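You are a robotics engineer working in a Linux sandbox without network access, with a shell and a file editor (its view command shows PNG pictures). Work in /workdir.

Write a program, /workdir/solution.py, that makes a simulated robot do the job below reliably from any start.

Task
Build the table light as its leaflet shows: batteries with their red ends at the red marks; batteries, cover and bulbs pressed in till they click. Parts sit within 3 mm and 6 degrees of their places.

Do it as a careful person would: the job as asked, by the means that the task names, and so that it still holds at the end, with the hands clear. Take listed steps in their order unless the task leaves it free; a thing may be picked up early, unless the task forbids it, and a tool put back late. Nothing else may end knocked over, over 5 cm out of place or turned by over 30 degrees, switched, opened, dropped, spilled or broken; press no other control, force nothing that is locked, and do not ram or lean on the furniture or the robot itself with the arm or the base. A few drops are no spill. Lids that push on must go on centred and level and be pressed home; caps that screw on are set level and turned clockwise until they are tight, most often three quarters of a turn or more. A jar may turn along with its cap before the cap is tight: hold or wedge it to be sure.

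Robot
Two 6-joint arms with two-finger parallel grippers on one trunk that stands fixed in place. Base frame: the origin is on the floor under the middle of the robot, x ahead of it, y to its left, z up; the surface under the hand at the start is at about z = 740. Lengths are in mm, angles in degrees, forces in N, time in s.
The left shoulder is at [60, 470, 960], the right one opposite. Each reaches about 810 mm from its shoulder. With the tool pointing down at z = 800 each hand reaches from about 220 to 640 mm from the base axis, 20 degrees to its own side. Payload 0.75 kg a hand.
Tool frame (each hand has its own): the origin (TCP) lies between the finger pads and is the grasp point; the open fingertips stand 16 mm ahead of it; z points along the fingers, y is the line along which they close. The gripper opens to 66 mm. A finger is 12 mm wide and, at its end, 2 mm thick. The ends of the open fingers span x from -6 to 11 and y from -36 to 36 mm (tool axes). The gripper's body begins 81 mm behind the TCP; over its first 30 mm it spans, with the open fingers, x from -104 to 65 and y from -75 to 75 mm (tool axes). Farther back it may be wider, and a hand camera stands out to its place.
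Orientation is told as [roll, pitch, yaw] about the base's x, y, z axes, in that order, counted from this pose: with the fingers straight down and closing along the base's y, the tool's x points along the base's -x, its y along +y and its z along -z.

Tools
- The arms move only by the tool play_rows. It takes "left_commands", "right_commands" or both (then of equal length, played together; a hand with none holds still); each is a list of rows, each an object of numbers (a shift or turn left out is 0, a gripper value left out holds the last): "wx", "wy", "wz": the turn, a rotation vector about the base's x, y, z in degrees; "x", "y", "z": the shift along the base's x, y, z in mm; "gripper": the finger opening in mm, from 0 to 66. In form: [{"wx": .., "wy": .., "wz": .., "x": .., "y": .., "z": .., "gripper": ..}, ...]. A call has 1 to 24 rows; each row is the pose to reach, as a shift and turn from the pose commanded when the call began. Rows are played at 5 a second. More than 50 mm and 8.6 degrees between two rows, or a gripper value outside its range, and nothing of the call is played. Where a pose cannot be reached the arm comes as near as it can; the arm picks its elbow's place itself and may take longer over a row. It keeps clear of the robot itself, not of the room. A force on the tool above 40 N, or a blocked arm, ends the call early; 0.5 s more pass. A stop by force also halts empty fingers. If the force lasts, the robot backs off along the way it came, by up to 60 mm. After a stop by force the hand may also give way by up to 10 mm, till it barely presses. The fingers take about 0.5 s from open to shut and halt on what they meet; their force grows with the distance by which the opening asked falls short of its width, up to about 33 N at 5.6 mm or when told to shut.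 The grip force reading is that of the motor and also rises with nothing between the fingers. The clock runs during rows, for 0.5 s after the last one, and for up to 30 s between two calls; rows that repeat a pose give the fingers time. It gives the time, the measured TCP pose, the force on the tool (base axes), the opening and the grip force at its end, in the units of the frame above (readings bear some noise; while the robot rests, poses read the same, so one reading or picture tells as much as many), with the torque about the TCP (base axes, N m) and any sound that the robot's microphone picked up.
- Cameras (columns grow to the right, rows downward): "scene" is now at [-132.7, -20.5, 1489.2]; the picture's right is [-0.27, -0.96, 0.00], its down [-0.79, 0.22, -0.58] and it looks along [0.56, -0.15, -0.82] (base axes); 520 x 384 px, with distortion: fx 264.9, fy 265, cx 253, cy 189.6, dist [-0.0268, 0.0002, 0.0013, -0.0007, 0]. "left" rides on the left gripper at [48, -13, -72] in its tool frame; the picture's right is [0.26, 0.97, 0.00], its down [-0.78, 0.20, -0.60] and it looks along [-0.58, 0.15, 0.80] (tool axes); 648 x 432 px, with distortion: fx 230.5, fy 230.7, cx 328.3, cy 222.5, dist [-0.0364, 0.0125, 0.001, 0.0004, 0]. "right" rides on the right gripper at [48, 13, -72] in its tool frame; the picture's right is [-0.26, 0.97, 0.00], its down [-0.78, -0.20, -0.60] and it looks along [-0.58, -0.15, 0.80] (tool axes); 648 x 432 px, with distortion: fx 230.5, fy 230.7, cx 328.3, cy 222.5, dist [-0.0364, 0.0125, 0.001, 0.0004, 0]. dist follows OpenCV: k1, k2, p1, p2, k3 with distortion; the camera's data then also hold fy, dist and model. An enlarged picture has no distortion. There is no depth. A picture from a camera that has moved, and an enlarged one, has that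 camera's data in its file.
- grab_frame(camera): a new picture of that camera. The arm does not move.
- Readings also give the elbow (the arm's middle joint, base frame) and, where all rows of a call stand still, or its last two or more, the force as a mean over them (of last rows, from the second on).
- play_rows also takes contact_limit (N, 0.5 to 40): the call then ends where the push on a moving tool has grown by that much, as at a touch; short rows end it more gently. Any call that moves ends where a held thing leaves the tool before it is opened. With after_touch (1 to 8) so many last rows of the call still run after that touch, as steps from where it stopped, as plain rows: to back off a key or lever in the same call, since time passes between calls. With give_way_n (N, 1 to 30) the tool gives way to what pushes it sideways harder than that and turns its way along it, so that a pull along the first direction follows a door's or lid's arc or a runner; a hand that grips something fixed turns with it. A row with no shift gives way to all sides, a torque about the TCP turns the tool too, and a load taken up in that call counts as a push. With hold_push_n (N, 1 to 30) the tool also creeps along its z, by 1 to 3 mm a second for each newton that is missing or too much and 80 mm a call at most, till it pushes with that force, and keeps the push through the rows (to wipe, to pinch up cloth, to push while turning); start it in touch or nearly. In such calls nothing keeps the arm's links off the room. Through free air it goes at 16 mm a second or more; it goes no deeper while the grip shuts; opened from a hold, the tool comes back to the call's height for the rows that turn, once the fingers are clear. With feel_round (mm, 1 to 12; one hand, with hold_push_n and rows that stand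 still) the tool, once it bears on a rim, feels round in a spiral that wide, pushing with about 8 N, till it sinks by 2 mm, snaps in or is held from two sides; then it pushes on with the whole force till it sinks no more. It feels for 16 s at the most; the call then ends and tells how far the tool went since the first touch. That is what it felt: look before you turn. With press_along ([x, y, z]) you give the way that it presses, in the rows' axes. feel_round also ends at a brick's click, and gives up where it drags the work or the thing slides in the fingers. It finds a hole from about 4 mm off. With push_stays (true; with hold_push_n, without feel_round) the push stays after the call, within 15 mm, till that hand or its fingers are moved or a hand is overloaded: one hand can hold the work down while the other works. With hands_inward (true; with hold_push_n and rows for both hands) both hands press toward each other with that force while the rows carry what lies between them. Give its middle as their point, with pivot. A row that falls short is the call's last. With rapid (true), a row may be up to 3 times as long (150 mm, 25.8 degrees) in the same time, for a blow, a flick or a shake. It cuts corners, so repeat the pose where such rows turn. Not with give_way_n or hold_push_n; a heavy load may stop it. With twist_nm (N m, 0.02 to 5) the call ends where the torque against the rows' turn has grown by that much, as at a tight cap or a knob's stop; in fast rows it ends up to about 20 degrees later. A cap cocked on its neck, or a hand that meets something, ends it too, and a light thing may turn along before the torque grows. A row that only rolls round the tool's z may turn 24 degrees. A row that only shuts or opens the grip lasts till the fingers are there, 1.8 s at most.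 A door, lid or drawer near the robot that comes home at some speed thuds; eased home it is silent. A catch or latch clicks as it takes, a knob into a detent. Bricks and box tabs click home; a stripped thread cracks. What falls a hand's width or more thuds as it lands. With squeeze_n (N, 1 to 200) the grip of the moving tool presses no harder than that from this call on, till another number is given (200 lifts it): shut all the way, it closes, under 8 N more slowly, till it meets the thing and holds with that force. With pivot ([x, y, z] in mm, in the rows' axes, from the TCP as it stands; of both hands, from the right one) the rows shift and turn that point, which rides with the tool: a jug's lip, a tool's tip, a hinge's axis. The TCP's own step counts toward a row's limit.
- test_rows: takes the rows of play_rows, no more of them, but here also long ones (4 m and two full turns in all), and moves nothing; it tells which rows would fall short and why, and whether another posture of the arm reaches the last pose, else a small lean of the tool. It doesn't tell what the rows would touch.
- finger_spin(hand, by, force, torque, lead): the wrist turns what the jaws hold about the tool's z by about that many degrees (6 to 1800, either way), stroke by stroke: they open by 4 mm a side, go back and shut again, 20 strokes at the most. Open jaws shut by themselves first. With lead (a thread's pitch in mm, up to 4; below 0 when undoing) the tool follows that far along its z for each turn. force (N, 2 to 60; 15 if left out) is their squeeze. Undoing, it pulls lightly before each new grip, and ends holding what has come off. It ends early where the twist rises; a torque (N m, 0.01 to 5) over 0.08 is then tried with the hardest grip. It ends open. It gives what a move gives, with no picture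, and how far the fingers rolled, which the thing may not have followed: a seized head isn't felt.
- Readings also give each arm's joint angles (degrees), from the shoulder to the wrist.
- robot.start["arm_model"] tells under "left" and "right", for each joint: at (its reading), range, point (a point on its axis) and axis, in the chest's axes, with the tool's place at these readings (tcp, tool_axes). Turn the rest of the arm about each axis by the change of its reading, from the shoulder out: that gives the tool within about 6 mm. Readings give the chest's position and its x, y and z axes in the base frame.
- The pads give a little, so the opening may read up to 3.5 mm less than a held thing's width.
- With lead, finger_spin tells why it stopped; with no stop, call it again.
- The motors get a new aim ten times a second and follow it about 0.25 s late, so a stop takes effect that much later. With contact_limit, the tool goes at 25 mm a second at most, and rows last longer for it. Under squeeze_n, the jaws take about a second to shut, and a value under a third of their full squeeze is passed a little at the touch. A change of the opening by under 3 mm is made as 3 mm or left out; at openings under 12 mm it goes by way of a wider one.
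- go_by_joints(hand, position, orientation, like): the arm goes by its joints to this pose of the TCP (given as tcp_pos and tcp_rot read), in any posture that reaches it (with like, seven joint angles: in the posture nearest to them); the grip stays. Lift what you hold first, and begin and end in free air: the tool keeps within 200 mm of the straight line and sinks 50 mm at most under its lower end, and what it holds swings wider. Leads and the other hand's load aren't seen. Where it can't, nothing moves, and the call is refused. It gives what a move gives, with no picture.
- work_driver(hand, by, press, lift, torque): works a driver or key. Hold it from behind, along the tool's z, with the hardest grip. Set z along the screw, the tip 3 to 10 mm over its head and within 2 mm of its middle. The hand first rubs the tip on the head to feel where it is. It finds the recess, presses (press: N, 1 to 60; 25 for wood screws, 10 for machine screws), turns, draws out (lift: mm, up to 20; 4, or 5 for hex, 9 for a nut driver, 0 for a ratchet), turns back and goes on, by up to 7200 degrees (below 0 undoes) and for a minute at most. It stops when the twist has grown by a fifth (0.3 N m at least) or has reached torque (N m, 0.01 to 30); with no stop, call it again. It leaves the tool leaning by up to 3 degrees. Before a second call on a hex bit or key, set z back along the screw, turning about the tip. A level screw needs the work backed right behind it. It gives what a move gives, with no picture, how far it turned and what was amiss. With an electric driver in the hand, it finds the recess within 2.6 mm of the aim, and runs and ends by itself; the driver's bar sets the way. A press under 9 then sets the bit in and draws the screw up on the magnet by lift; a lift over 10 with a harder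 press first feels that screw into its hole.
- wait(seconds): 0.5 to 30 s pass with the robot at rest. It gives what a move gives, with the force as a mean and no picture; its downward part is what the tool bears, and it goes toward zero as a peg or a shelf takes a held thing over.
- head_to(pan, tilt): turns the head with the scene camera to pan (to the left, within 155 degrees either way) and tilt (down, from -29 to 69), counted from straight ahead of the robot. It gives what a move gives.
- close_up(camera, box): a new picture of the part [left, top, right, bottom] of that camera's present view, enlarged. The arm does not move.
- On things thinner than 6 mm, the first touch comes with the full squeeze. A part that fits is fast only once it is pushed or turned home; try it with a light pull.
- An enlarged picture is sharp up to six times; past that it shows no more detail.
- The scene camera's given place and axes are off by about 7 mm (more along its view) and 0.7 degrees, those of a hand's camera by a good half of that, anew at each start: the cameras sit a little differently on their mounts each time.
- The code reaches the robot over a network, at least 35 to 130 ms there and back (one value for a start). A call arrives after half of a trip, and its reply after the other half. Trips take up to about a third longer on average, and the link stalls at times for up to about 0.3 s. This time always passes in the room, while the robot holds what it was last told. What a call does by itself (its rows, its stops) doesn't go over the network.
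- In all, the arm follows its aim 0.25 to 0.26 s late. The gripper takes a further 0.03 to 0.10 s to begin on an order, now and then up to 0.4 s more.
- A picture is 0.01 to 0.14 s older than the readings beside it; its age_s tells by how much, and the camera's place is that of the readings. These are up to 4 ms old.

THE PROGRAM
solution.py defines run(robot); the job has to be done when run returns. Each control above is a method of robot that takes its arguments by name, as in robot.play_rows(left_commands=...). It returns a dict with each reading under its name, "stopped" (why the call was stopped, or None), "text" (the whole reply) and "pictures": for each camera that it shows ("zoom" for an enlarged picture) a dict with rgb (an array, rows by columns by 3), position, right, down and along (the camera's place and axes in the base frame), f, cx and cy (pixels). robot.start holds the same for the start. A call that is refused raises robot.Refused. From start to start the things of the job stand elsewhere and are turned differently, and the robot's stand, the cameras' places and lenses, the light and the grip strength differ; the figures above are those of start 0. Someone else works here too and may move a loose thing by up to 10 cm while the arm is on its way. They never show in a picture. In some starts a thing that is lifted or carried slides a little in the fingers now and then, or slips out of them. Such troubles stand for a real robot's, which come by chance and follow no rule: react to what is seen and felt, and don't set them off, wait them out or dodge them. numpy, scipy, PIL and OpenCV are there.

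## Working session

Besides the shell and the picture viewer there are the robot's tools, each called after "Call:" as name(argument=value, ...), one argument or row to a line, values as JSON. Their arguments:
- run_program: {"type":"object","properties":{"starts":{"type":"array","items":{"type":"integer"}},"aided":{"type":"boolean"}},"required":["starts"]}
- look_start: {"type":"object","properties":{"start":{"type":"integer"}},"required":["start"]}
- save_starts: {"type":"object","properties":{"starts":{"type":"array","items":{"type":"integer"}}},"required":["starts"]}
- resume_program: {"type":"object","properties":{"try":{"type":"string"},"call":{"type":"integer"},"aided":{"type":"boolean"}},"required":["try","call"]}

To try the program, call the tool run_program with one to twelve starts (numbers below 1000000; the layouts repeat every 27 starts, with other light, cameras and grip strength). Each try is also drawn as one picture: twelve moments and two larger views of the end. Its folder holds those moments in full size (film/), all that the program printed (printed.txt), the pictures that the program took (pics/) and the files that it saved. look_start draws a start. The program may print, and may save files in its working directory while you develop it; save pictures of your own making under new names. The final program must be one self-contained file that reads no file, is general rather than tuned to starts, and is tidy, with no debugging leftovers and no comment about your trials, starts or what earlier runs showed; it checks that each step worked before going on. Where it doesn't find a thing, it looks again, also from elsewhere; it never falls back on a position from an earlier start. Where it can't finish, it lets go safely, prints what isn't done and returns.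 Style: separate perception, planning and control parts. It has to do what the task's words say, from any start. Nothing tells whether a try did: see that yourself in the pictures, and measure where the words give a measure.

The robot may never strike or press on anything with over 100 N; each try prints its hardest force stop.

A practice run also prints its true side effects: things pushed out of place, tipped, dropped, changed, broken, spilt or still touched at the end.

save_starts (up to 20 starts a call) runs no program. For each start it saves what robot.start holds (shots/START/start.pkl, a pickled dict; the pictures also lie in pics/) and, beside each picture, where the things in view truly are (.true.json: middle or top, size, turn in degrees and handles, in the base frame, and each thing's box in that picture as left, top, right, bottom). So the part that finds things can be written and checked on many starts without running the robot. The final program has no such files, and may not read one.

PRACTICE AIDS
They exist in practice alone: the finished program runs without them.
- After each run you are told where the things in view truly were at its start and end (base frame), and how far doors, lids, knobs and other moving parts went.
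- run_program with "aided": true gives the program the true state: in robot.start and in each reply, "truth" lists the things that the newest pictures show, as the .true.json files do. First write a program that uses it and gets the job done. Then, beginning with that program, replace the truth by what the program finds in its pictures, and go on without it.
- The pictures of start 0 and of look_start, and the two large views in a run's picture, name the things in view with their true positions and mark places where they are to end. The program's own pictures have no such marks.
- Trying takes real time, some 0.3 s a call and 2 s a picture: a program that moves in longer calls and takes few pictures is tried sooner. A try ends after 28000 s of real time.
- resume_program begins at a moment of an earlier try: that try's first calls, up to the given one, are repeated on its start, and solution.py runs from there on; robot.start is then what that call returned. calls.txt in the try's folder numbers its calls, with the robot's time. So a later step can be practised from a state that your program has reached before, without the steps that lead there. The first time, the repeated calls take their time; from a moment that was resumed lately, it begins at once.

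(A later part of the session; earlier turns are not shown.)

View /workdir/v/a.png

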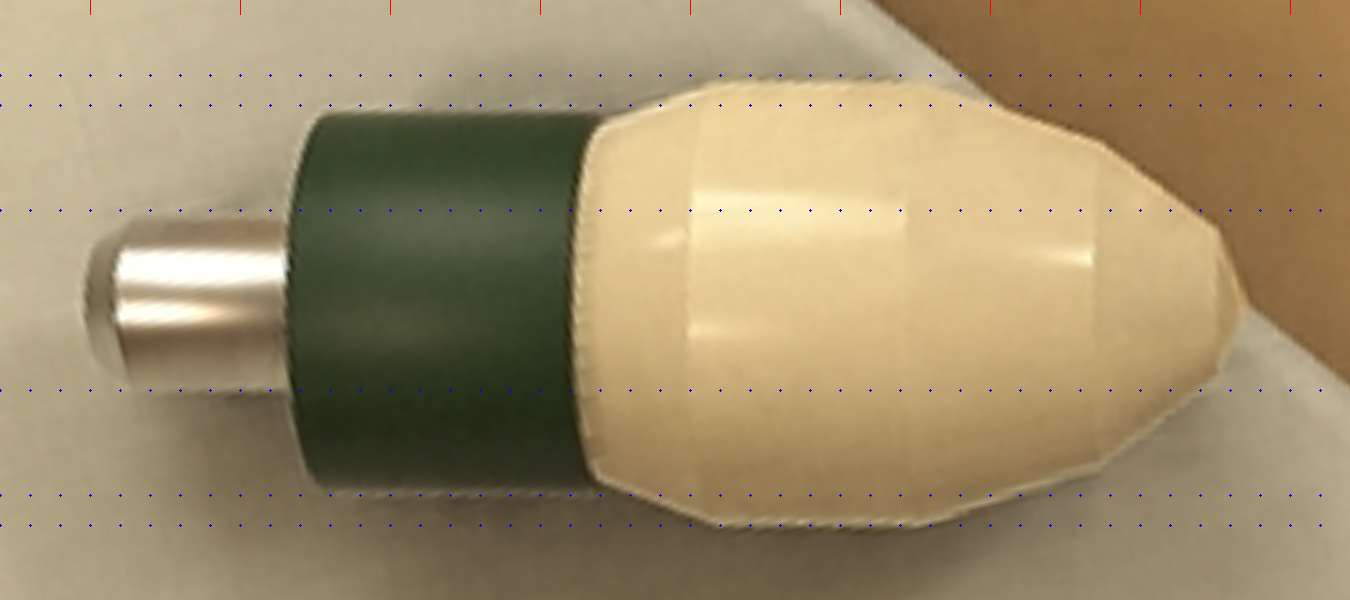

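```bash
cd /workdir && wc -l src/*.py && cat tools/build.sh
```

```text
    69 src/a_geom.py
   207 src/b_shapes.py
    83 src/c_things.py
   139 src/d_arm.py
   226 src/e_track.py
   125 src/f_calib.py
    99 src/g_eyes.py
   141 src/h_paint.py
   296 src/i_find.py
    62 src/i_gauge.py
    97 src/i_world.py
   138 src/j_room.py
   392 src/k_plan.py
   195 src/m_control.py
   264 src/n_scout.py
   405 src/o_build.py
  2938 total
#!/bin/sh
# build.sh [LIMIT seconds] [state file to resume from] [extra file]: sources + practice harness -> solution.py
cd /workdir; (cat src/*.py; echo "LIMIT=${1:-2400}; RESUME='$2'"; cat exp/dog.py $3) > solution.py; python3 -m py_compile solution.py
```

```bash
cd /workdir && cat src/a_geom.py src/b_shapes.py src/c_things.py
```

```text
from contextlib import suppress

import cv2
import numpy as np
from scipy.linalg import block_diag
from scipy.optimize import linear_sum_assignment
from scipy.spatial import ConvexHull, cKDTree
from scipy.spatial.transform import Rotation

UP = np.array([0.0, 0.0, 1.0])


def unit(v):
    v = np.asarray(v, float)
    return v / np.maximum(np.linalg.norm(v, axis=-1, keepdims=True), 1e-12)


def rot(vec):
    """Rotation matrix of a rotation vector in degrees."""
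    return cv2.Rodrigues(np.radians(np.asarray(vec, float)))[0]


def rotvec(R):
    return np.degrees(Rotation.from_matrix(R).as_rotvec())


def pose(R=np.eye(3), p=(0, 0, 0)):
    R, p = np.asarray(R, float), np.asarray(p, float)
    T = np.zeros(np.broadcast_shapes(R.shape[:-2], p.shape[:-1]) + (4, 4))
    T[..., :3, :3], T[..., :3, 3], T[..., 3, 3] = R, p, 1
    return T


def inv(T):
    back = np.swapaxes(T[..., :3, :3], -1, -2)
    return pose(back, -(back @ T[..., :3, 3:])[..., 0])


def apply(T, points):
    """Points (n x 3, or one) moved by a pose, or by each of many poses."""
    points = np.asarray(points, float)
    shift = T[..., :3, 3] if points.ndim == 1 else T[..., None, :3, 3]
    return points @ np.swapaxes(T[..., :3, :3], -1, -2) + shift


def shifted(T, by):
    return pose(T[..., :3, :3], T[..., :3, 3] + by)


def twist_pose(twist, centre):
    """The rigid motion that shifts by twist[:3] (mm) and turns by twist[3:] (deg) about centre."""
    R = rot(twist[3:])
    return pose(R, centre + twist[:3] - R @ centre)


def twist_between(A, B, centre=None):
    """The twist about centre (else A's origin) that takes pose A to pose B."""
    centre = A[:3, 3] if centre is None else centre
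    motion = B @ inv(A)
    return np.r_[apply(motion, centre) - centre, rotvec(motion[:3, :3])]


def angle_between(a, b):
    return np.degrees(np.arccos(np.clip((unit(a) * unit(b)).sum(axis=-1), -1, 1)))


def turn_between(a, b):
    """The least turn, as a rotation vector, that takes direction a to direction b."""
    return unit(np.cross(a, b) + (1e-9, 2e-9, 0)) * angle_between(a, b)


# ======================================================================================
# Shapes: what the things look like (edges to match) and what room they take (solids)
# ======================================================================================

# How the log colour changes on stepping over an edge into a thing. ANY has no set way.
ANY = (0.0, 0.0, 0.0)
DARK = (-0.33, -0.33, -0.33)
BRASS = (0.7, 0.7, -1.4)
TINT = {"red": (1.0, -0.8, -0.2), "yellow": (0.5, 0.5, -1.0), "green": (-1.0, 1.0, 0.0),
        "purple": (0.1, -1.0, 0.9), "blue": (-0.8, 0.0, 0.8)}
NO_EDGES = np.zeros((0, 12))


class Solid:
    """A convex body: its corners and the planes (n . x + d <= 0) that bound it."""

    def __init__(self, corners):
        hull = ConvexHull(corners)
        self.corners = np.asarray(corners, float)[hull.vertices]
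        self.planes = np.unique(hull.equations.round(5), axis=0)

    @classmethod
    def box(cls, xs, ys, zs):
        return cls([(x, y, z) for x in xs for y in ys for z in zs])

    @classmethod
    def turned(cls, profile):
        turn = np.linspace(0, 2 * np.pi, 16, endpoint=False)
        return cls([(r * np.cos(a), r * np.sin(a), z) for z, r in profile for a in turn])

    def skin(self, step):
        """Points on the body's surface, about step apart, among them its corners."""
        rows = [self.corners]
        for a, b, c in self.corners[ConvexHull(self.corners).simplices]:
            n = int(max(np.linalg.norm(b - a), np.linalg.norm(c - a), np.linalg.norm(c - b)) / step * 2) + 1
            i, j = np.triu_indices(n + 1)
            rows.append(a + (b - a) * i[:, None] / n + (c - a) * (1 - j[:, None] / n))
        points = np.vstack(rows)
        sides = (np.abs(points @ self.planes[:, :3].T + self.planes[:, 3]) < 0.01).sum(axis=1)
        points = points[np.argsort(-sides, kind="stable")]
        tree, free, kept = cKDTree(points), np.ones(len(points), bool), []
        for i in range(len(points)):
            if free[i] or i < len(self.corners):
                kept.append(i)
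                free[tree.query_ball_point(points[i], 0.8 * step)] = False
        return points[kept]

    def met_at(self, points, eye, swell):
        """At what share of the way from the eye to each point the body, swollen by so many mm,
        is met; 1 if it is not."""
        start = eye @ self.planes[:, :3].T + self.planes[:, 3] - swell
        rate = (points - eye) @ self.planes[:, :3].T
        cross = -start / np.where(np.abs(rate) < 1e-9, 1e-9, rate)
        enter = np.maximum(np.where(rate <= -1e-9, cross, 0.0).max(axis=1), 0.0)
        leave = np.minimum(np.where(rate > -1e-9, cross, 1.0).min(axis=1), 1.0)
        return np.where(enter < leave, enter, 1.0)

    def hides(self, points, eye, swell):
        return self.met_at(points, eye, swell) < 1


def outside_by(excess):
    """The signed distance to a body, from how far points exceed its bounds along each axis."""
    return np.linalg.norm(np.maximum(excess, 0), axis=-1) + np.minimum(excess.max(axis=-1), 0)


def line_edges(a, b, outward, tint, step):
    """Edge samples as rows: point, tangent, outward direction, tint."""
    a, b = np.array(a, float), np.array(b, float)
    n = max(2, int(np.linalg.norm(b - a) / step))
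    share = (np.arange(n)[:, None] + 0.5) / n
    return np.c_[a + share * (b - a), np.tile(np.r_[unit(b - a), outward, tint], (n, 1))]


def circle_edges(centre, radius, tint, n):
    turn = (np.arange(n) + 0.5) * 2 * np.pi / n
    out = np.c_[np.cos(turn), np.sin(turn), np.zeros(n)]
    return np.c_[np.array(centre) + radius * out, np.cross(UP, out), out, np.tile(tint, (n, 1))]


def outline_edges(xs, ys, z, tint, step):
    (x0, x1), (y0, y1) = xs, ys
    sides = [((x0, y0), (x1, y0), (0, -1)), ((x0, y1), (x1, y1), (0, 1)),
             ((x0, y0), (x0, y1), (-1, 0)), ((x1, y0), (x1, y1), (1, 0))]
    return np.vstack([line_edges((*a, z), (*b, z), (*o, 0), tint, step) for a, b, o in sides])


def box_silhouette(bounds, eye, tint, step, foot=True):
    """The edges of a box that part a face turned to the eye from one turned away."""
    rows = [NO_EDGES]
    for i, j, k in ((0, 1, 2), (0, 2, 1), (1, 2, 0)):
        for si, sj in ((0, 0), (0, 1), (1, 0), (1, 1)):
            seen_i = (eye[i] - bounds[i][si]) * (2 * si - 1) > 0
            seen_j = (eye[j] - bounds[j][sj]) * (2 * sj - 1) > 0
            if seen_i != seen_j and (foot or (j, sj) != (2, 0)):
                a, b, out = np.zeros((3, 3))
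                a[i], a[j], a[k] = bounds[i][si], bounds[j][sj], bounds[k][0]
                b[i], b[j], b[k] = a[i], a[j], bounds[k][1]
                out[i], out[j] = 2 * si - 1, 2 * sj - 1
                rows.append(line_edges(a, b, out, tint, step))
    return np.vstack(rows)


def own_edges(rows, eye, solids, tints):
    """Drops the samples that a thing hides itself, and those with their own tint behind them."""
    for solid in solids:
        rows = rows[~solid.hides(rows[:, :3], eye, -0.15)]
    for solid, tint in zip(solids, tints):
        if any(tint):
            beyond = rows[:, :3] + 0.4 * rows[:, 6:9]
            behind = solid.hides(beyond + 60 * unit(beyond - eye), eye, 0.0)
            rows = rows[~(behind & np.all(rows[:, 9:] == tint, axis=1))]
    return rows


class Blocks:
    """A thing of boxes with marks on them. A box is (xs, ys, zs, tint, step, foot);
    a plain one is (xs, ys, zs) and only takes room."""

    def __init__(self, boxes, marks=(), plain=()):
        self.boxes = boxes
        self.marks = np.vstack([NO_EDGES, *marks])
        self.bounds = np.array([box[:3] for box in (*boxes, *plain)], float)
        self.solids = [Solid.box(*bounds) for bounds in self.bounds]

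    def distance(self, points):
        return np.min([outside_by(np.maximum(bounds[:, 0] - points, points - bounds[:, 1]))
                       for bounds in self.bounds], axis=0)

    def edges(self, eye):
        rows = np.vstack([NO_EDGES] + [box_silhouette(box[:3], eye, *box[3:]) for box in self.boxes])
        return np.vstack([own_edges(rows, eye, self.solids, [box[3] for box in self.boxes]),
                          own_edges(self.marks, eye, self.solids, [])])


class Turned:
    """A thing that is round about its z: pieces (profile of (z, radius), tint), and rings
    (z, radius, tint, way) where the colour changes; way points from the tint to the rest,
    as (radial, axial)."""

    def __init__(self, pieces, rings=(), step=1.5):
        self.pieces, self.rings, self.step = pieces, rings, step
        self.solids = [Solid.turned(profile) for profile, _ in pieces]
        self.tints = [tint for _, tint in pieces]
        self.length = max(z for profile, _ in pieces for z, _ in profile)
        self.radius = max(r for profile, _ in pieces for _, r in profile)

    def distance(self, points):
        r, z = np.hypot(points[:, 0], points[:, 1]), points[:, 2]
        return np.min([outside_by(np.c_[r - max(radius for _, radius in profile),
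                                        np.maximum(profile[0][0] - z, z - profile[-1][0])])
                       for profile, _ in self.pieces], axis=0)

    def edges(self, eye):
        off, rows = max(np.hypot(eye[0], eye[1]), 1e-6), []
        for profile, tint in self.pieces:
            outline = [(profile[0][0], 0.0), *profile, (profile[-1][0], 0.0)]
            normals = [unit([z1 - z0, r0 - r1]) for (z0, r0), (z1, r1) in zip(outline, outline[1:])]
            for i, (z, r) in enumerate(profile):
                ring = self._ring(z, r, tint, unit(normals[i] + normals[i + 1]))
                ahead = off * ring[:, 0] / r - r
                seen = [n[0] * ahead + n[1] * (eye[2] - z) > 0 for n in normals[i:i + 2]]
                rows.append(ring[seen[0] != seen[1]])
            for (z0, r0), (z1, r1), n in zip(profile, profile[1:], normals[1:]):
                cos = (r0 - n[1] / n[0] * (eye[2] - z0)) / off
                if abs(cos) < 0.97 and z1 - z0 > 1.6:
                    for sin in np.array([-1, 1]) * np.sqrt(1 - cos * cos):
                        rows.append(line_edges((r0 * cos, r0 * sin, z0), (r1 * cos, r1 * sin, z1),
                                               (cos * n[0], sin * n[0], n[1]), tint, self.step))
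        turned_eye = np.array([off, 0.0, eye[2]])
        marks = np.vstack([NO_EDGES] + [self._ring(*ring) for ring in self.rings])
        rows = np.vstack([own_edges(np.vstack(rows), turned_eye, self.solids, self.tints),
                          own_edges(marks, turned_eye, self.solids, [])])
        spin = np.array([[eye[0], eye[1], 0], [-eye[1], eye[0], 0], [0, 0, off]]) / off
        rows[:, :9] = (rows[:, :9].reshape(-1, 3) @ spin).reshape(-1, 9)
        return rows

    def _ring(self, z, r, tint, way):
        rows = circle_edges((0, 0, z), r, tint, max(8, int(2 * np.pi * r / self.step)))
        rows[:, 6:9] = way[0] * rows[:, 6:9] + way[1] * UP
        return rows


CAUTION = {"stem": (2.0, 1.5), "leaflet": (3.0, 2.0), "mat": (-1.5, 0.3), "tray": (-1.0, 0.4), "base": (0.0, 0.3)}


class Thing:
    """A shape at a pose T. Berth is the room that has to stay round it; care, how much it
    matters to leave more."""

    def __init__(self, name, shape, T, berth=None, care=None):
        self.name, self.shape, self.T = name, shape, T
        usual = CAUTION.get(name, (0.6, 0.5))
        self.berth, self.care = (usual[0] if berth is None else berth), (usual[1] if care is None else care)
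        corners = np.vstack([solid.corners for solid in shape.solids])
        self.middle = (corners.min(axis=0) + corners.max(axis=0)) / 2
        self.reach = np.linalg.norm(corners - self.middle, axis=1).max()
        self.corners, self.credit = corners, 1.0

    @property
    def centre(self):
        return apply(self.T, self.middle)

    def distance(self, points):
        return self.shape.distance(apply(inv(self.T), points))


# ======================================================================================
# The kit, as measured on the things themselves (mm, each in its own frame)
# ======================================================================================

TABLE_Z = 740.0
MAT_TOP = 8.0
MAT_TINT = (-0.9, -0.1, 1.0)
WOOD_TINT = (0.9, 0.1, -1.0)

BOARD_TOP = 30.0
HOLES = [np.array([50.0 * i, 28.0, BOARD_TOP]) for i in range(-2, 3)]
HOLDER_Y = -27.0
BAYS = [np.array([x, HOLDER_Y, 39.4]) for x in (-28.45, 28.45)]
BATTERY_WITH_NUB = 50.2
RED_MARKS = [np.array([x, HOLDER_Y, 42.0]) for x in (-1.5, 55.4)]
PEG = 18.0
PIN = 8.0
KIT_STEMS = (60.0, 60.0, 80.0, 80.0, 100.0)
DISH_BELOW_TOP = 15.0
RACK_HOLES = [np.array([x, y, 27.0]) for x, y in
              ((-115, -72), (-115, 0), (-115, 72), (-50, -36), (-50, 36))]
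SMALL_RACK_HOLES = [np.array([30.0, 44.0 * i, 17.0]) for i in range(-2, 3)]


def base_shape(covered):
    boxes = [((-125, 125), (-55, 55), (0, BOARD_TOP), ANY, 6, False)]
    marks = [circle_edges(hole, 9.2, BRASS, 24) for hole in HOLES]
    marks += [circle_edges(hole - 0.1 * UP, 6.3, DARK, 24) for hole in HOLES]
    if covered:
        bounds = COVER.bounds[0] + [[0], [HOLDER_Y], [BOARD_TOP]]
        return Blocks(boxes + [(*bounds, DARK, 2.5, True)], marks)
    across = (HOLDER_Y - 10.65, HOLDER_Y + 10.65)
    cheeks = [(xs, across, (32.4, 38.9)) for xs in ((-56, -41.8), (-15.3, 15.3), (41.8, 56))]
    walls = [(xs, across, (32.4, 41.5)) for xs in ((-56.85, -53.9), (-3, 3), (53.9, 56.85))]
    boxes += [((-60, 60), (HOLDER_Y - 11, HOLDER_Y + 11), (BOARD_TOP, 32.4), DARK, 2.5, True)]
    boxes += [(*bounds, DARK, 2.5, False) for bounds in cheeks + walls]
    marks += [outline_edges((x - 1.5, x + 1.5), (y - 7.1, y + 7.1), z, TINT["red"], 2)
              for x, y, z in RED_MARKS]
    return Blocks(boxes, marks)


def tray_shape():
    """The mat that carries the two racks and the battery cradles."""
    boxes = [((-170, 170), (-125, 125), (0, MAT_TOP), MAT_TINT, 8, False),
             ((-140, -25), (-105, 105), (MAT_TOP, 27), WOOD_TINT, 6, True),
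             ((15, 45), (-105, 105), (MAT_TOP, 17), WOOD_TINT, 6, True)]
    marks = [circle_edges(hole, 6.6, DARK, 16) for hole in RACK_HOLES]
    marks += [circle_edges(hole, 3.6, DARK, 14) for hole in SMALL_RACK_HOLES]
    cradles = [((88, 112), (y - 2.5, y + 2.5), (MAT_TOP, 19)) for y in (-66, -34, 34, 66)]
    return Blocks(boxes, marks, cradles)


def stem_shape(length):
    top = length
    return Turned([([(0, 4.3), (1.8, 5.8), (PEG, 5.8)], BRASS),
                   ([(PEG, 7.4), (top - 18, 7.4)], BRASS),
                   ([(top - 18, 19.5), (top - 15, 19.5)], ANY),
                   ([(top - 15, 15.4), (top - 10.8, 15.4), (top - 7.9, 12.95)], DARK),
                   ([(top - 7.9, 7.0), (top, 7.0)], DARK)],
                  [(top - 0.1, 3.7, DARK, (1, 0))], step=1.8)


def shade_shape(colour):
    return Turned([([(0, 18.75), (40, 18.75)], TINT[colour])], [(39.9, 15.9, DARK, (1, 0))], step=2.2)


COVER = Blocks([((-63.5, 63.5), (-14.5, 14.5), (0, 21.2), DARK, 2.0, True)])
BASE = base_shape(covered=False)
COVERED_BASE = base_shape(covered=True)
TRAY = tray_shape()
MAT = Blocks([((-170, 170), (-125, 125), (0, MAT_TOP), MAT_TINT, 8, False)])
LEAFLET = Blocks([((0, 3), (-210, 210), (0, 297), MAT_TINT, 10, True)])
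LEAFLET_LEAN = pose(rot((0, 30, 0)))
STEMS = {length: stem_shape(length) for length in sorted(set(KIT_STEMS))}
SHADES = {colour: shade_shape(colour) for colour in TINT}
BULB = Turned([([(0, 1.8), (1.4, 3.0), (PIN, 3.0)], ANY),
               ([(PIN, 6.2), (17, 6.2)], DARK),
               ([(17, 5.7), (21, 7.2), (27, 7.4), (33, 5.4), (37.5, 2.6), (38.8, 0.8)], ANY)],
              step=1.0)
BATTERY = Turned([([(0, 7.0), (35.55, 7.0)], TINT["blue"]), ([(35.55, 7.0), (48.75, 7.0)], TINT["red"])],
                 [(35.55, 7.0, (0.8, 0.0, -0.8), (0, -1))], step=1.2)
```

```bash
cd /workdir && cat src/d_arm.py src/e_track.py
```

```text
# ======================================================================================
# The arms and grippers: geometry (six joint angles q, in degrees)
# ======================================================================================

SIDE = {"left": -1.0, "right": 1.0}
SHOULDER = {hand: np.array([60.0, -470.0 * side, 960.0]) for hand, side in SIDE.items()}
UPPER_ARM = np.array([59.55, 0.0, 300.0])
FOREARM = 300.0
WRIST_TO_TCP = 199.7
TOOL_DOWN = np.diag([-1.0, 1.0, -1.0])
FINGERTIP = 16.0
FULL_OPENING = 66.0

# The wrist is kept bent one way, so that no path crosses its singularity.
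JOINT_LOW = np.array([-120.0, -95.0, 22.0, -168.0, 14.0, -168.0])
JOINT_HIGH = np.array([120.0, 70.5, 165.0, 168.0, 120.0, 168.0])
PARKED = np.array([-50.0, -25.0, 110.0, 0.0, 95.0, 0.0])
READY = np.array([20.0, -15.0, 88.0, 0.0, 95.0, 0.0])


def about(axis, angles):
    """Rotation matrices about x, y or z (0, 1, 2) for an array of angles."""
    angles = np.radians(np.asarray(angles, float))
    i, j = (axis + 1) % 3, (axis + 2) % 3
    R = np.zeros(angles.shape + (3, 3))
    R[..., axis, axis] = 1
    R[..., i, i] = R[..., j, j] = np.cos(angles)
    R[..., j, i] = np.sin(angles)
    R[..., i, j] = -R[..., j, i]
    return R


def links(hand, q):
    """The elbow, the wrist, the six joint axes and the tool's pose."""
    side, q = SIDE[hand], np.moveaxis(np.asarray(q, float), -1, 0)
    waist = about(2, side * q[0])
    elbow = SHOULDER[hand] + waist @ about(1, q[1]) @ UPPER_ARM
    forearm = waist @ about(1, q[1] + q[2]) @ about(2, side * q[3])
    wrist = elbow + FOREARM * forearm[..., 2]
    tool = forearm @ about(1, q[4]) @ about(2, side * q[5])
    axes = [side * waist[..., 2], waist[..., 1], waist[..., 1],
            side * forearm[..., 2], forearm[..., 1], side * tool[..., 2]]
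    return elbow, wrist, axes, pose(tool, wrist + WRIST_TO_TCP * tool[..., 2])


def forward(hand, q):
    return links(hand, q)[3]


def jacobian(hand, q, point):
    """The twist (mm, degrees) of a point that rides on the tool, for a degree of each joint."""
    elbow, wrist, axes, _ = links(hand, q)
    pivots = np.array([SHOULDER[hand], SHOULDER[hand], elbow, wrist, wrist, wrist])
    return np.c_[np.radians(np.cross(axes, point - pivots)), axes].T


def inverse(hand, T):
    """The joint angles for tool poses; a pose beyond reach gives a straight elbow."""
    side, R = SIDE[hand], T[..., :3, :3]
    x, y, z = np.moveaxis(T[..., :3, 3] - WRIST_TO_TCP * R[..., 2] - SHOULDER[hand], -1, 0)
    upper, crank = np.linalg.norm(UPPER_ARM), np.arctan2(UPPER_ARM[0], UPPER_ARM[2])
    span = np.sqrt(x * x + y * y + z * z)
    bend = np.arccos(np.clip((span ** 2 - upper ** 2 - FOREARM ** 2) / (2 * upper * FOREARM), -1, 1))
    lift = np.arctan2(FOREARM * np.sin(bend), upper + FOREARM * np.cos(bend))
    waist, shoulder, elbow = np.degrees(
        [np.arctan2(y, x), np.arctan2(np.hypot(x, y), z) - lift - crank, bend + crank])
    M = np.swapaxes(about(2, waist) @ about(1, shoulder + elbow), -1, -2) @ R
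    roll, pitch, spin = np.degrees([np.arctan2(M[..., 1, 2], M[..., 0, 2]),
                                    np.arccos(np.clip(M[..., 2, 2], -1, 1)),
                                    np.arctan2(M[..., 2, 1], -M[..., 2, 0])])
    return np.stack([side * waist, shoulder, elbow, side * roll, pitch, side * spin], axis=-1)


def joint_room(q):
    """How many degrees the posture is from its nearest limit; below 0 it cannot be taken."""
    return np.minimum(q - JOINT_LOW, JOINT_HIGH - q).min(axis=-1)


def sharpened(hand, q, T):
    """The joint angles near q that give the tool pose T, which is read more finely than they."""
    near = forward(hand, q)
    J = jacobian(hand, q, near[:3, 3])
    return q + np.linalg.solve(J.T @ J + 0.3 * np.eye(6), J.T @ twist_between(near, T))


def read_posture(reply, hand):
    R = Rotation.from_euler("xyz", reply[hand + "_tcp_rot"], degrees=True).as_matrix() @ TOOL_DOWN
    q = np.delete(np.array(reply[hand + "_joint angles"], float), 2)
    return sharpened(hand, q, pose(R, reply[hand + "_tcp_pos"]))


# A finger's cross sections: z, half its width about PAD_X, and its inner and outer face beyond
# the opening.
PAD_X = 3.5
FINGER = [(16, 5.0, 0.0, 2.3), (4, 9.2, 0.0, 7.6), (-30, 21.5, 3.7, 23.5), (-48, 28.5, 5.2, 28.5),
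          (-71, 20.5, 7.0, 28.5)]
HAND_BOXES = [((-25, 18), (-76, 76), (-98, -71)), ((-44, 26), (-22, 22), (-215, -97)),
              ((-120, -42), (-24, 24), (-142, -96)), ((15, 64), (-36, 36), (-100, -68))]


def finger_solid(sections, swell=0.0):
    """The finger on the +y side of a shut gripper, between some of its cross sections."""
    return Solid([(PAD_X + x * (half + swell), y, z + swell) for z, half, inner, outer in sections
                  for x in (-1, 1) for y in (inner - swell, outer + swell)])


FINGER_SKIN = np.vstack([finger_solid(FINGER[:2]).skin(3.5), finger_solid(FINGER[1:]).skin(10)])
HAND_CORNERS = np.vstack([Solid.box(*box).corners for box in HAND_BOXES])
HAND_SKIN = np.vstack([Solid.box(*box).skin(16) for box in HAND_BOXES])


def jaws_shape():
    """The outline of the open fingers' ends, as the hand's camera sees it."""
    outer = [(14.6, 15.15, -14), (10.47, 6.8, 6), (8.41, 2.56, 16)]
    inner = [(8.41, 0, 16), (-1.31, 0, 16), (-4.89, 0.98, 6), (-11.97, 2.94, -14)]
    marks = []
    for side in (-1, 1):
        for line, outward in ((outer, (1, side, 0.3)), (inner, (-0.5, -side, 0.5))):
            line = (np.array(line) + [0, FULL_OPENING / 2, 0]) * [1, side, 1]
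            marks += [line_edges(a, b, unit(outward), DARK, 0.8) for a, b in zip(line, line[1:])]
    return Blocks([], marks, [((3, 4), (0, 1), (8, 9))])


JAWS = jaws_shape()


def gripper_skin(opening):
    """Points all over a gripper, in its tool frame, at one opening or at each of many."""
    finger = FINGER_SKIN + np.multiply.outer(opening, [[0, 0.5, 0]])
    hand = np.broadcast_to(HAND_SKIN, np.shape(opening) + HAND_SKIN.shape)
    return np.concatenate([finger, finger * [1, -1, 1], hand], axis=-2)


def finger_blinds(mount, opening):
    """The fingers, a little swollen, as bodies in the frame of the hand's camera."""
    finger = finger_solid(FINGER, swell=1.2).corners + [0, opening / 2, 0]
    return [Solid(apply(inv(mount), finger * [1, side, 1])) for side in (-1, 1)]


# ======================================================================================
# Perception, part 1: matching the edges of known shapes to pictures
# ======================================================================================

BLACK_LEVEL = 14.0


class View:
    """An undistorted picture, the pose T of its camera, and what is known to block its sight.
    Source tells which camera took it, how its arm stood, and where it was said to be."""

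    def __init__(self, rgb, f, centre, T, blinds=(), source=None):
        self.rgb, self.f, self.centre, self.T = rgb, f, np.array(centre, float), T
        self.size = np.array(rgb.shape[1::-1])
        self.blinds, self.source = list(blinds), source
        self._blurred = {}

    def blurred(self, stride=1):
        if stride not in self._blurred:
            self._blurred[stride] = cv2.GaussianBlur(self.rgb.astype(np.float32), (0, 0), 0.7 * stride)
        return self._blurred[stride]

    @property
    def eye(self):
        return self.T[:3, 3]

    def project(self, points):
        local = (np.asarray(points, float) - self.eye) @ self.T[:3, :3]
        return self.f * local[..., :2] / np.maximum(local[..., 2:], 1.0) + self.centre

    def depth(self, points):
        return (np.asarray(points, float) - self.eye) @ self.T[:3, 2]

    def scale(self, point):
        """Pixels to a mm at that point."""
        return self.f / np.maximum(self.depth(point), 15.0)

    def ray(self, pixels):
        xy = (np.asarray(pixels, float) - self.centre) / self.f
        return np.concatenate([xy, np.ones_like(xy[..., :1])], axis=-1) @ self.T[:3, :3].T

    def at_height(self, pixels, z):
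        ray = self.ray(pixels)
        return self.eye + ray * (z - self.eye[2]) / np.minimum(ray[..., 2:], -1e-3)

    def shows(self, points, border=3):
        """Whether each point lies in the picture and behind none of the blinds."""
        points = np.atleast_2d(points)
        pixels = self.project(points)
        seen = np.all((pixels > border) & (pixels < self.size - 1 - border), axis=1)
        seen &= self.depth(points) > 15
        local = (points - self.eye) @ self.T[:3, :3]
        for solid in self.blinds:
            seen &= ~solid.hides(local, np.zeros(3), 0.0)
        return seen


def hidden(points, eye, things, swell=0.4):
    """Whether any of the things stands between each point and the eye."""
    out = np.zeros(len(points), bool)
    if len(points):
        way = unit(points - eye)
        for thing in things:
            back = inv(thing.T)
            to_it = thing.centre - eye
            near = np.linalg.norm(np.cross(way, to_it), axis=1) < thing.reach + 1
            if near.any():
                local, local_eye = apply(back, points[near]), apply(back, eye)
                for solid in thing.shape.solids:
                    out[near] |= solid.hides(local, local_eye, swell)
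    return out


def visible_edges(view, shape, T, others=()):
    """The edge samples of a shape at pose T that the view should show, in the base frame."""
    rows = shape.edges(apply(inv(T), view.eye))
    rows[:, :9] = (rows[:, :9].reshape(-1, 3) @ T[:3, :3].T).reshape(-1, 9)
    rows[:, :3] += T[:3, 3]
    rows = rows[view.shows(rows[:, :3])] if len(rows) else rows
    return rows[~hidden(rows[:, :3], view.eye, others, -0.2)]


def edge_pixels(view, rows):
    """Each sample's pixel, and its normal in the picture, pointing into the thing."""
    pixels = view.project(rows[:, :3])
    along = unit(view.project(rows[:, :3] + 0.1 * rows[:, 3:6]) - pixels)
    normal = np.c_[-along[:, 1], along[:, 0]]
    out = view.project(rows[:, :3] + 0.1 * rows[:, 6:9]) - pixels
    return pixels, normal * np.where((normal * out).sum(axis=1, keepdims=True) > 0, -1, 1)


def edge_strength(change, tints):
    """How well changes of log colour (samples x places x 3) agree with the samples' tints."""
    grey = change.mean(axis=-1, keepdims=True)
    size = np.sqrt(0.5 * grey[..., 0] ** 2 + 2.0 * ((change - grey) ** 2).sum(axis=-1))
    signed = np.einsum("nkc,nc->nk", change, tints.astype(np.float32))
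    return np.where(tints.any(axis=1)[:, None], signed, size)


def sample(image, pixels):
    pixels = pixels.astype(np.float32)
    return cv2.remap(image, pixels[..., 0], pixels[..., 1], cv2.INTER_LINEAR,
                     borderMode=cv2.BORDER_REPLICATE)


def find_edges(view, rows, span):
    """Seeks each sample's edge within span pixels along its normal.
    Gives the pixels, the normals, the offsets found and their weights (0 for none)."""
    stride = 1 if span <= 7 else 2 if span <= 16 else 4
    span /= stride
    pixels, normal = edge_pixels(view, rows)
    steps = np.arange(-int(span) - 3, int(span) + 4, dtype=np.float32)
    line = pixels[:, None] + stride * steps[None, :, None] * normal[:, None]
    aside = 1.2 * stride * np.c_[-normal[:, 1], normal[:, 0]][:, None]
    colour = sum(sample(view.blurred(stride), line + k * aside) for k in (-1, 0, 1)) / 3
    change = colour[:, 2:] - colour[:, :-2]
    level = cv2.blur(colour, (5, 1), borderType=cv2.BORDER_REPLICATE)[:, 1:-1] + BLACK_LEVEL
    strength = np.maximum(edge_strength(change / level, rows[:, 9:]), 0.0)
    here = strength[:, 2:-2]
    peak = (here >= strength[:, 1:-3]) & (here > strength[:, 3:-1]) & (here > 0.04)
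    merit = peak * here / (here + 0.15)
    best = (merit * np.exp(-0.5 * (steps[3:-3] / (0.9 * span)) ** 2)).argmax(axis=1)
    each, around = np.arange(len(rows)), np.arange(-2, 3)
    near = change[each[:, None], best[:, None] + 2 + around]
    mass = np.maximum(np.einsum("nkc,nc->nk", near, near[:, 2]), 0.0) ** 3 + 1e-6
    offset = steps[3:-3][best] + mass @ around / mass.sum(axis=1)
    return pixels, normal, stride * offset, merit[each, best]


def edge_terms(view, rows, span, centre):
    """How each sample's offset depends on a twist about centre, the offsets, and their weights.
    The edges are sought within span mm, and offsets are told as shares of that."""
    span = max(2.0, span * view.scale(centre))
    pixels, normal, offset, merit = find_edges(view, rows, span)
    slope = np.c_[normal, -((pixels - view.centre) * normal).sum(axis=1) / view.f]
    slope = slope @ view.T[:3, :3].T * view.scale(rows[:, :3])[:, None] / span
    return np.c_[slope, np.radians(np.cross(rows[:, :3] - centre, slope))], offset / span, merit


class Fit:
    """The outcome of an alignment: the pose T, the information on its twist about centre,
    and what share of how many edge samples were found where they belong."""

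    def __init__(self, T, centre, info, share, count):
        self.T, self.centre, self.info, self.share, self.count = T, centre, info, share, count


def align(thing, views, others, doubt, reach, start=None):
    """Moves a thing's edges onto those in the views, from up to reach mm away.
    Doubt is the covariance of its twist about its centre; start is a better first guess."""
    centre, prior = thing.centre, np.linalg.inv(doubt)
    twist = np.zeros(6) if start is None else twist_between(thing.T, start, centre)
    finest = max(0.6, 2.0 / max(view.scale(centre) for view in views))
    rounds = 1 + int(np.ceil(np.log(max(reach / finest, 1.0)) / 0.5))
    info, share, count = np.zeros((6, 6)), 0.0, 0
    for span in [*np.geomspace(max(reach, finest), finest, rounds), finest]:
        T = twist_pose(twist, centre) @ thing.T
        seen = [(view, visible_edges(view, thing.shape, T, others)) for view in views]
        terms = [edge_terms(view, rows, span, centre + twist[:3]) for view, rows in seen if len(rows)]
        if not terms:
            return Fit(thing.T, centre, np.zeros((6, 6)), 0.0, 0)
        J, offset, merit = (np.concatenate(part) for part in zip(*terms))
        step = np.zeros(6)
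        for width in (1.0, 0.6, 0.4, 0.35):
            weight = 2.5 * merit / (1 + ((offset - J @ step) / width) ** 2) ** 2
            info = J.T @ (weight[:, None] * J)
            step = np.linalg.solve(info + prior, J.T @ (weight * offset) - prior @ twist)
        twist = np.r_[twist[:3] + step[:3], rotvec(rot(step[3:]) @ rot(twist[3:]))]
        count = len(offset)
        share = float(np.mean((merit > 0) & (np.abs(offset - J @ step) < 0.65)))
    return Fit(twist_pose(twist, centre) @ thing.T, centre + twist[:3], info, share, count)


def spread(*sizes):
    """The covariance that goes with these standard deviations."""
    return np.diag(np.array(sizes, float) ** 2)


def slide(view, rows, radius, blur, most=150):
    """Tries the edge samples at all shifts within radius pixels, on the picture blurred by so
    many pixels. Gives the best score (about 0 to 1) and its shift."""
    if len(rows) < 12:
        return 0.0, np.zeros(2)
    rows = rows[::1 + len(rows) // most]
    pixels, normal = edge_pixels(view, rows)
    lo = np.clip(pixels.min(axis=0) - radius - 4 * blur, 0, view.size - 8).astype(int)
    hi = np.clip(pixels.max(axis=0) + radius + 4 * blur, lo + 8, view.size).astype(int)
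    shrink = max(1, int(blur / 1.5))
    part = cv2.resize(view.blurred()[lo[1]:hi[1], lo[0]:hi[0]], None, fx=1 / shrink, fy=1 / shrink,
                      interpolation=cv2.INTER_AREA)
    part = cv2.GaussianBlur(np.log(part + BLACK_LEVEL), (0, 0), 0.85 * blur / shrink)
    k = int(np.ceil(radius / blur))
    shifts = np.mgrid[-k:k + 1, -k:k + 1].reshape(2, -1).T * blur
    shifts = shifts[np.linalg.norm(shifts, axis=1) <= radius + 0.5 * blur]
    places = (pixels[:, None] + shifts - lo + 0.5) / shrink - 0.5
    dx, dy = (sample(cv2.Sobel(part, cv2.CV_32F, *order, scale=0.375 * blur / shrink), places)
              for order in ((1, 0), (0, 1)))
    nx, ny = normal.astype(np.float32).T[:, :, None, None]
    across = edge_strength(dx * nx + dy * ny, rows[:, 9:])
    along = np.abs(edge_strength(dy * nx - dx * ny, rows[:, 9:]))
    strength = np.maximum(across - along, 0.0)
    score = (strength / (strength + 0.12)).mean(axis=0)
    return float(score.max()), shifts[score.argmax()]


def slide_pose(view, thing, T, others, radius, blur):
    """The score and the pose of a thing that is slid across the line of sight by up to radius mm."""
    centre = apply(T, thing.middle)
    scale = view.scale(centre)
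    rows = visible_edges(view, thing.shape, T, others)
    score, shift = slide(view, rows, radius * scale, max(1.0, blur * scale))
    swing = np.cross(unit(centre - view.eye), unit(view.ray(view.project(centre) + shift)))
    return score, twist_pose(np.r_[0, 0, 0, np.degrees(swing)], view.eye) @ T


def track(thing, views, others, doubt):
    """Finds a thing near where it is believed to be; the first view gives the rough place."""
    sight = unit(thing.centre - views[0].eye)
    across = np.eye(3) - np.outer(sight, sight)
    radius = 2.5 * np.sqrt(np.linalg.eigvalsh(across @ doubt[:3, :3] @ across)[-1])
    swing = np.radians(2 * np.sqrt(np.linalg.eigvalsh(doubt[3:, 3:])[-1])) * thing.reach
    blur = max(radius / 12, 0.8)
    start = slide_pose(views[0], thing, thing.T, others, radius, blur)[1] if radius > 3 else None
    return align(thing, views, others, doubt, max(3.0, 2 * blur, min(swing / 2, 9.0)), start)
```

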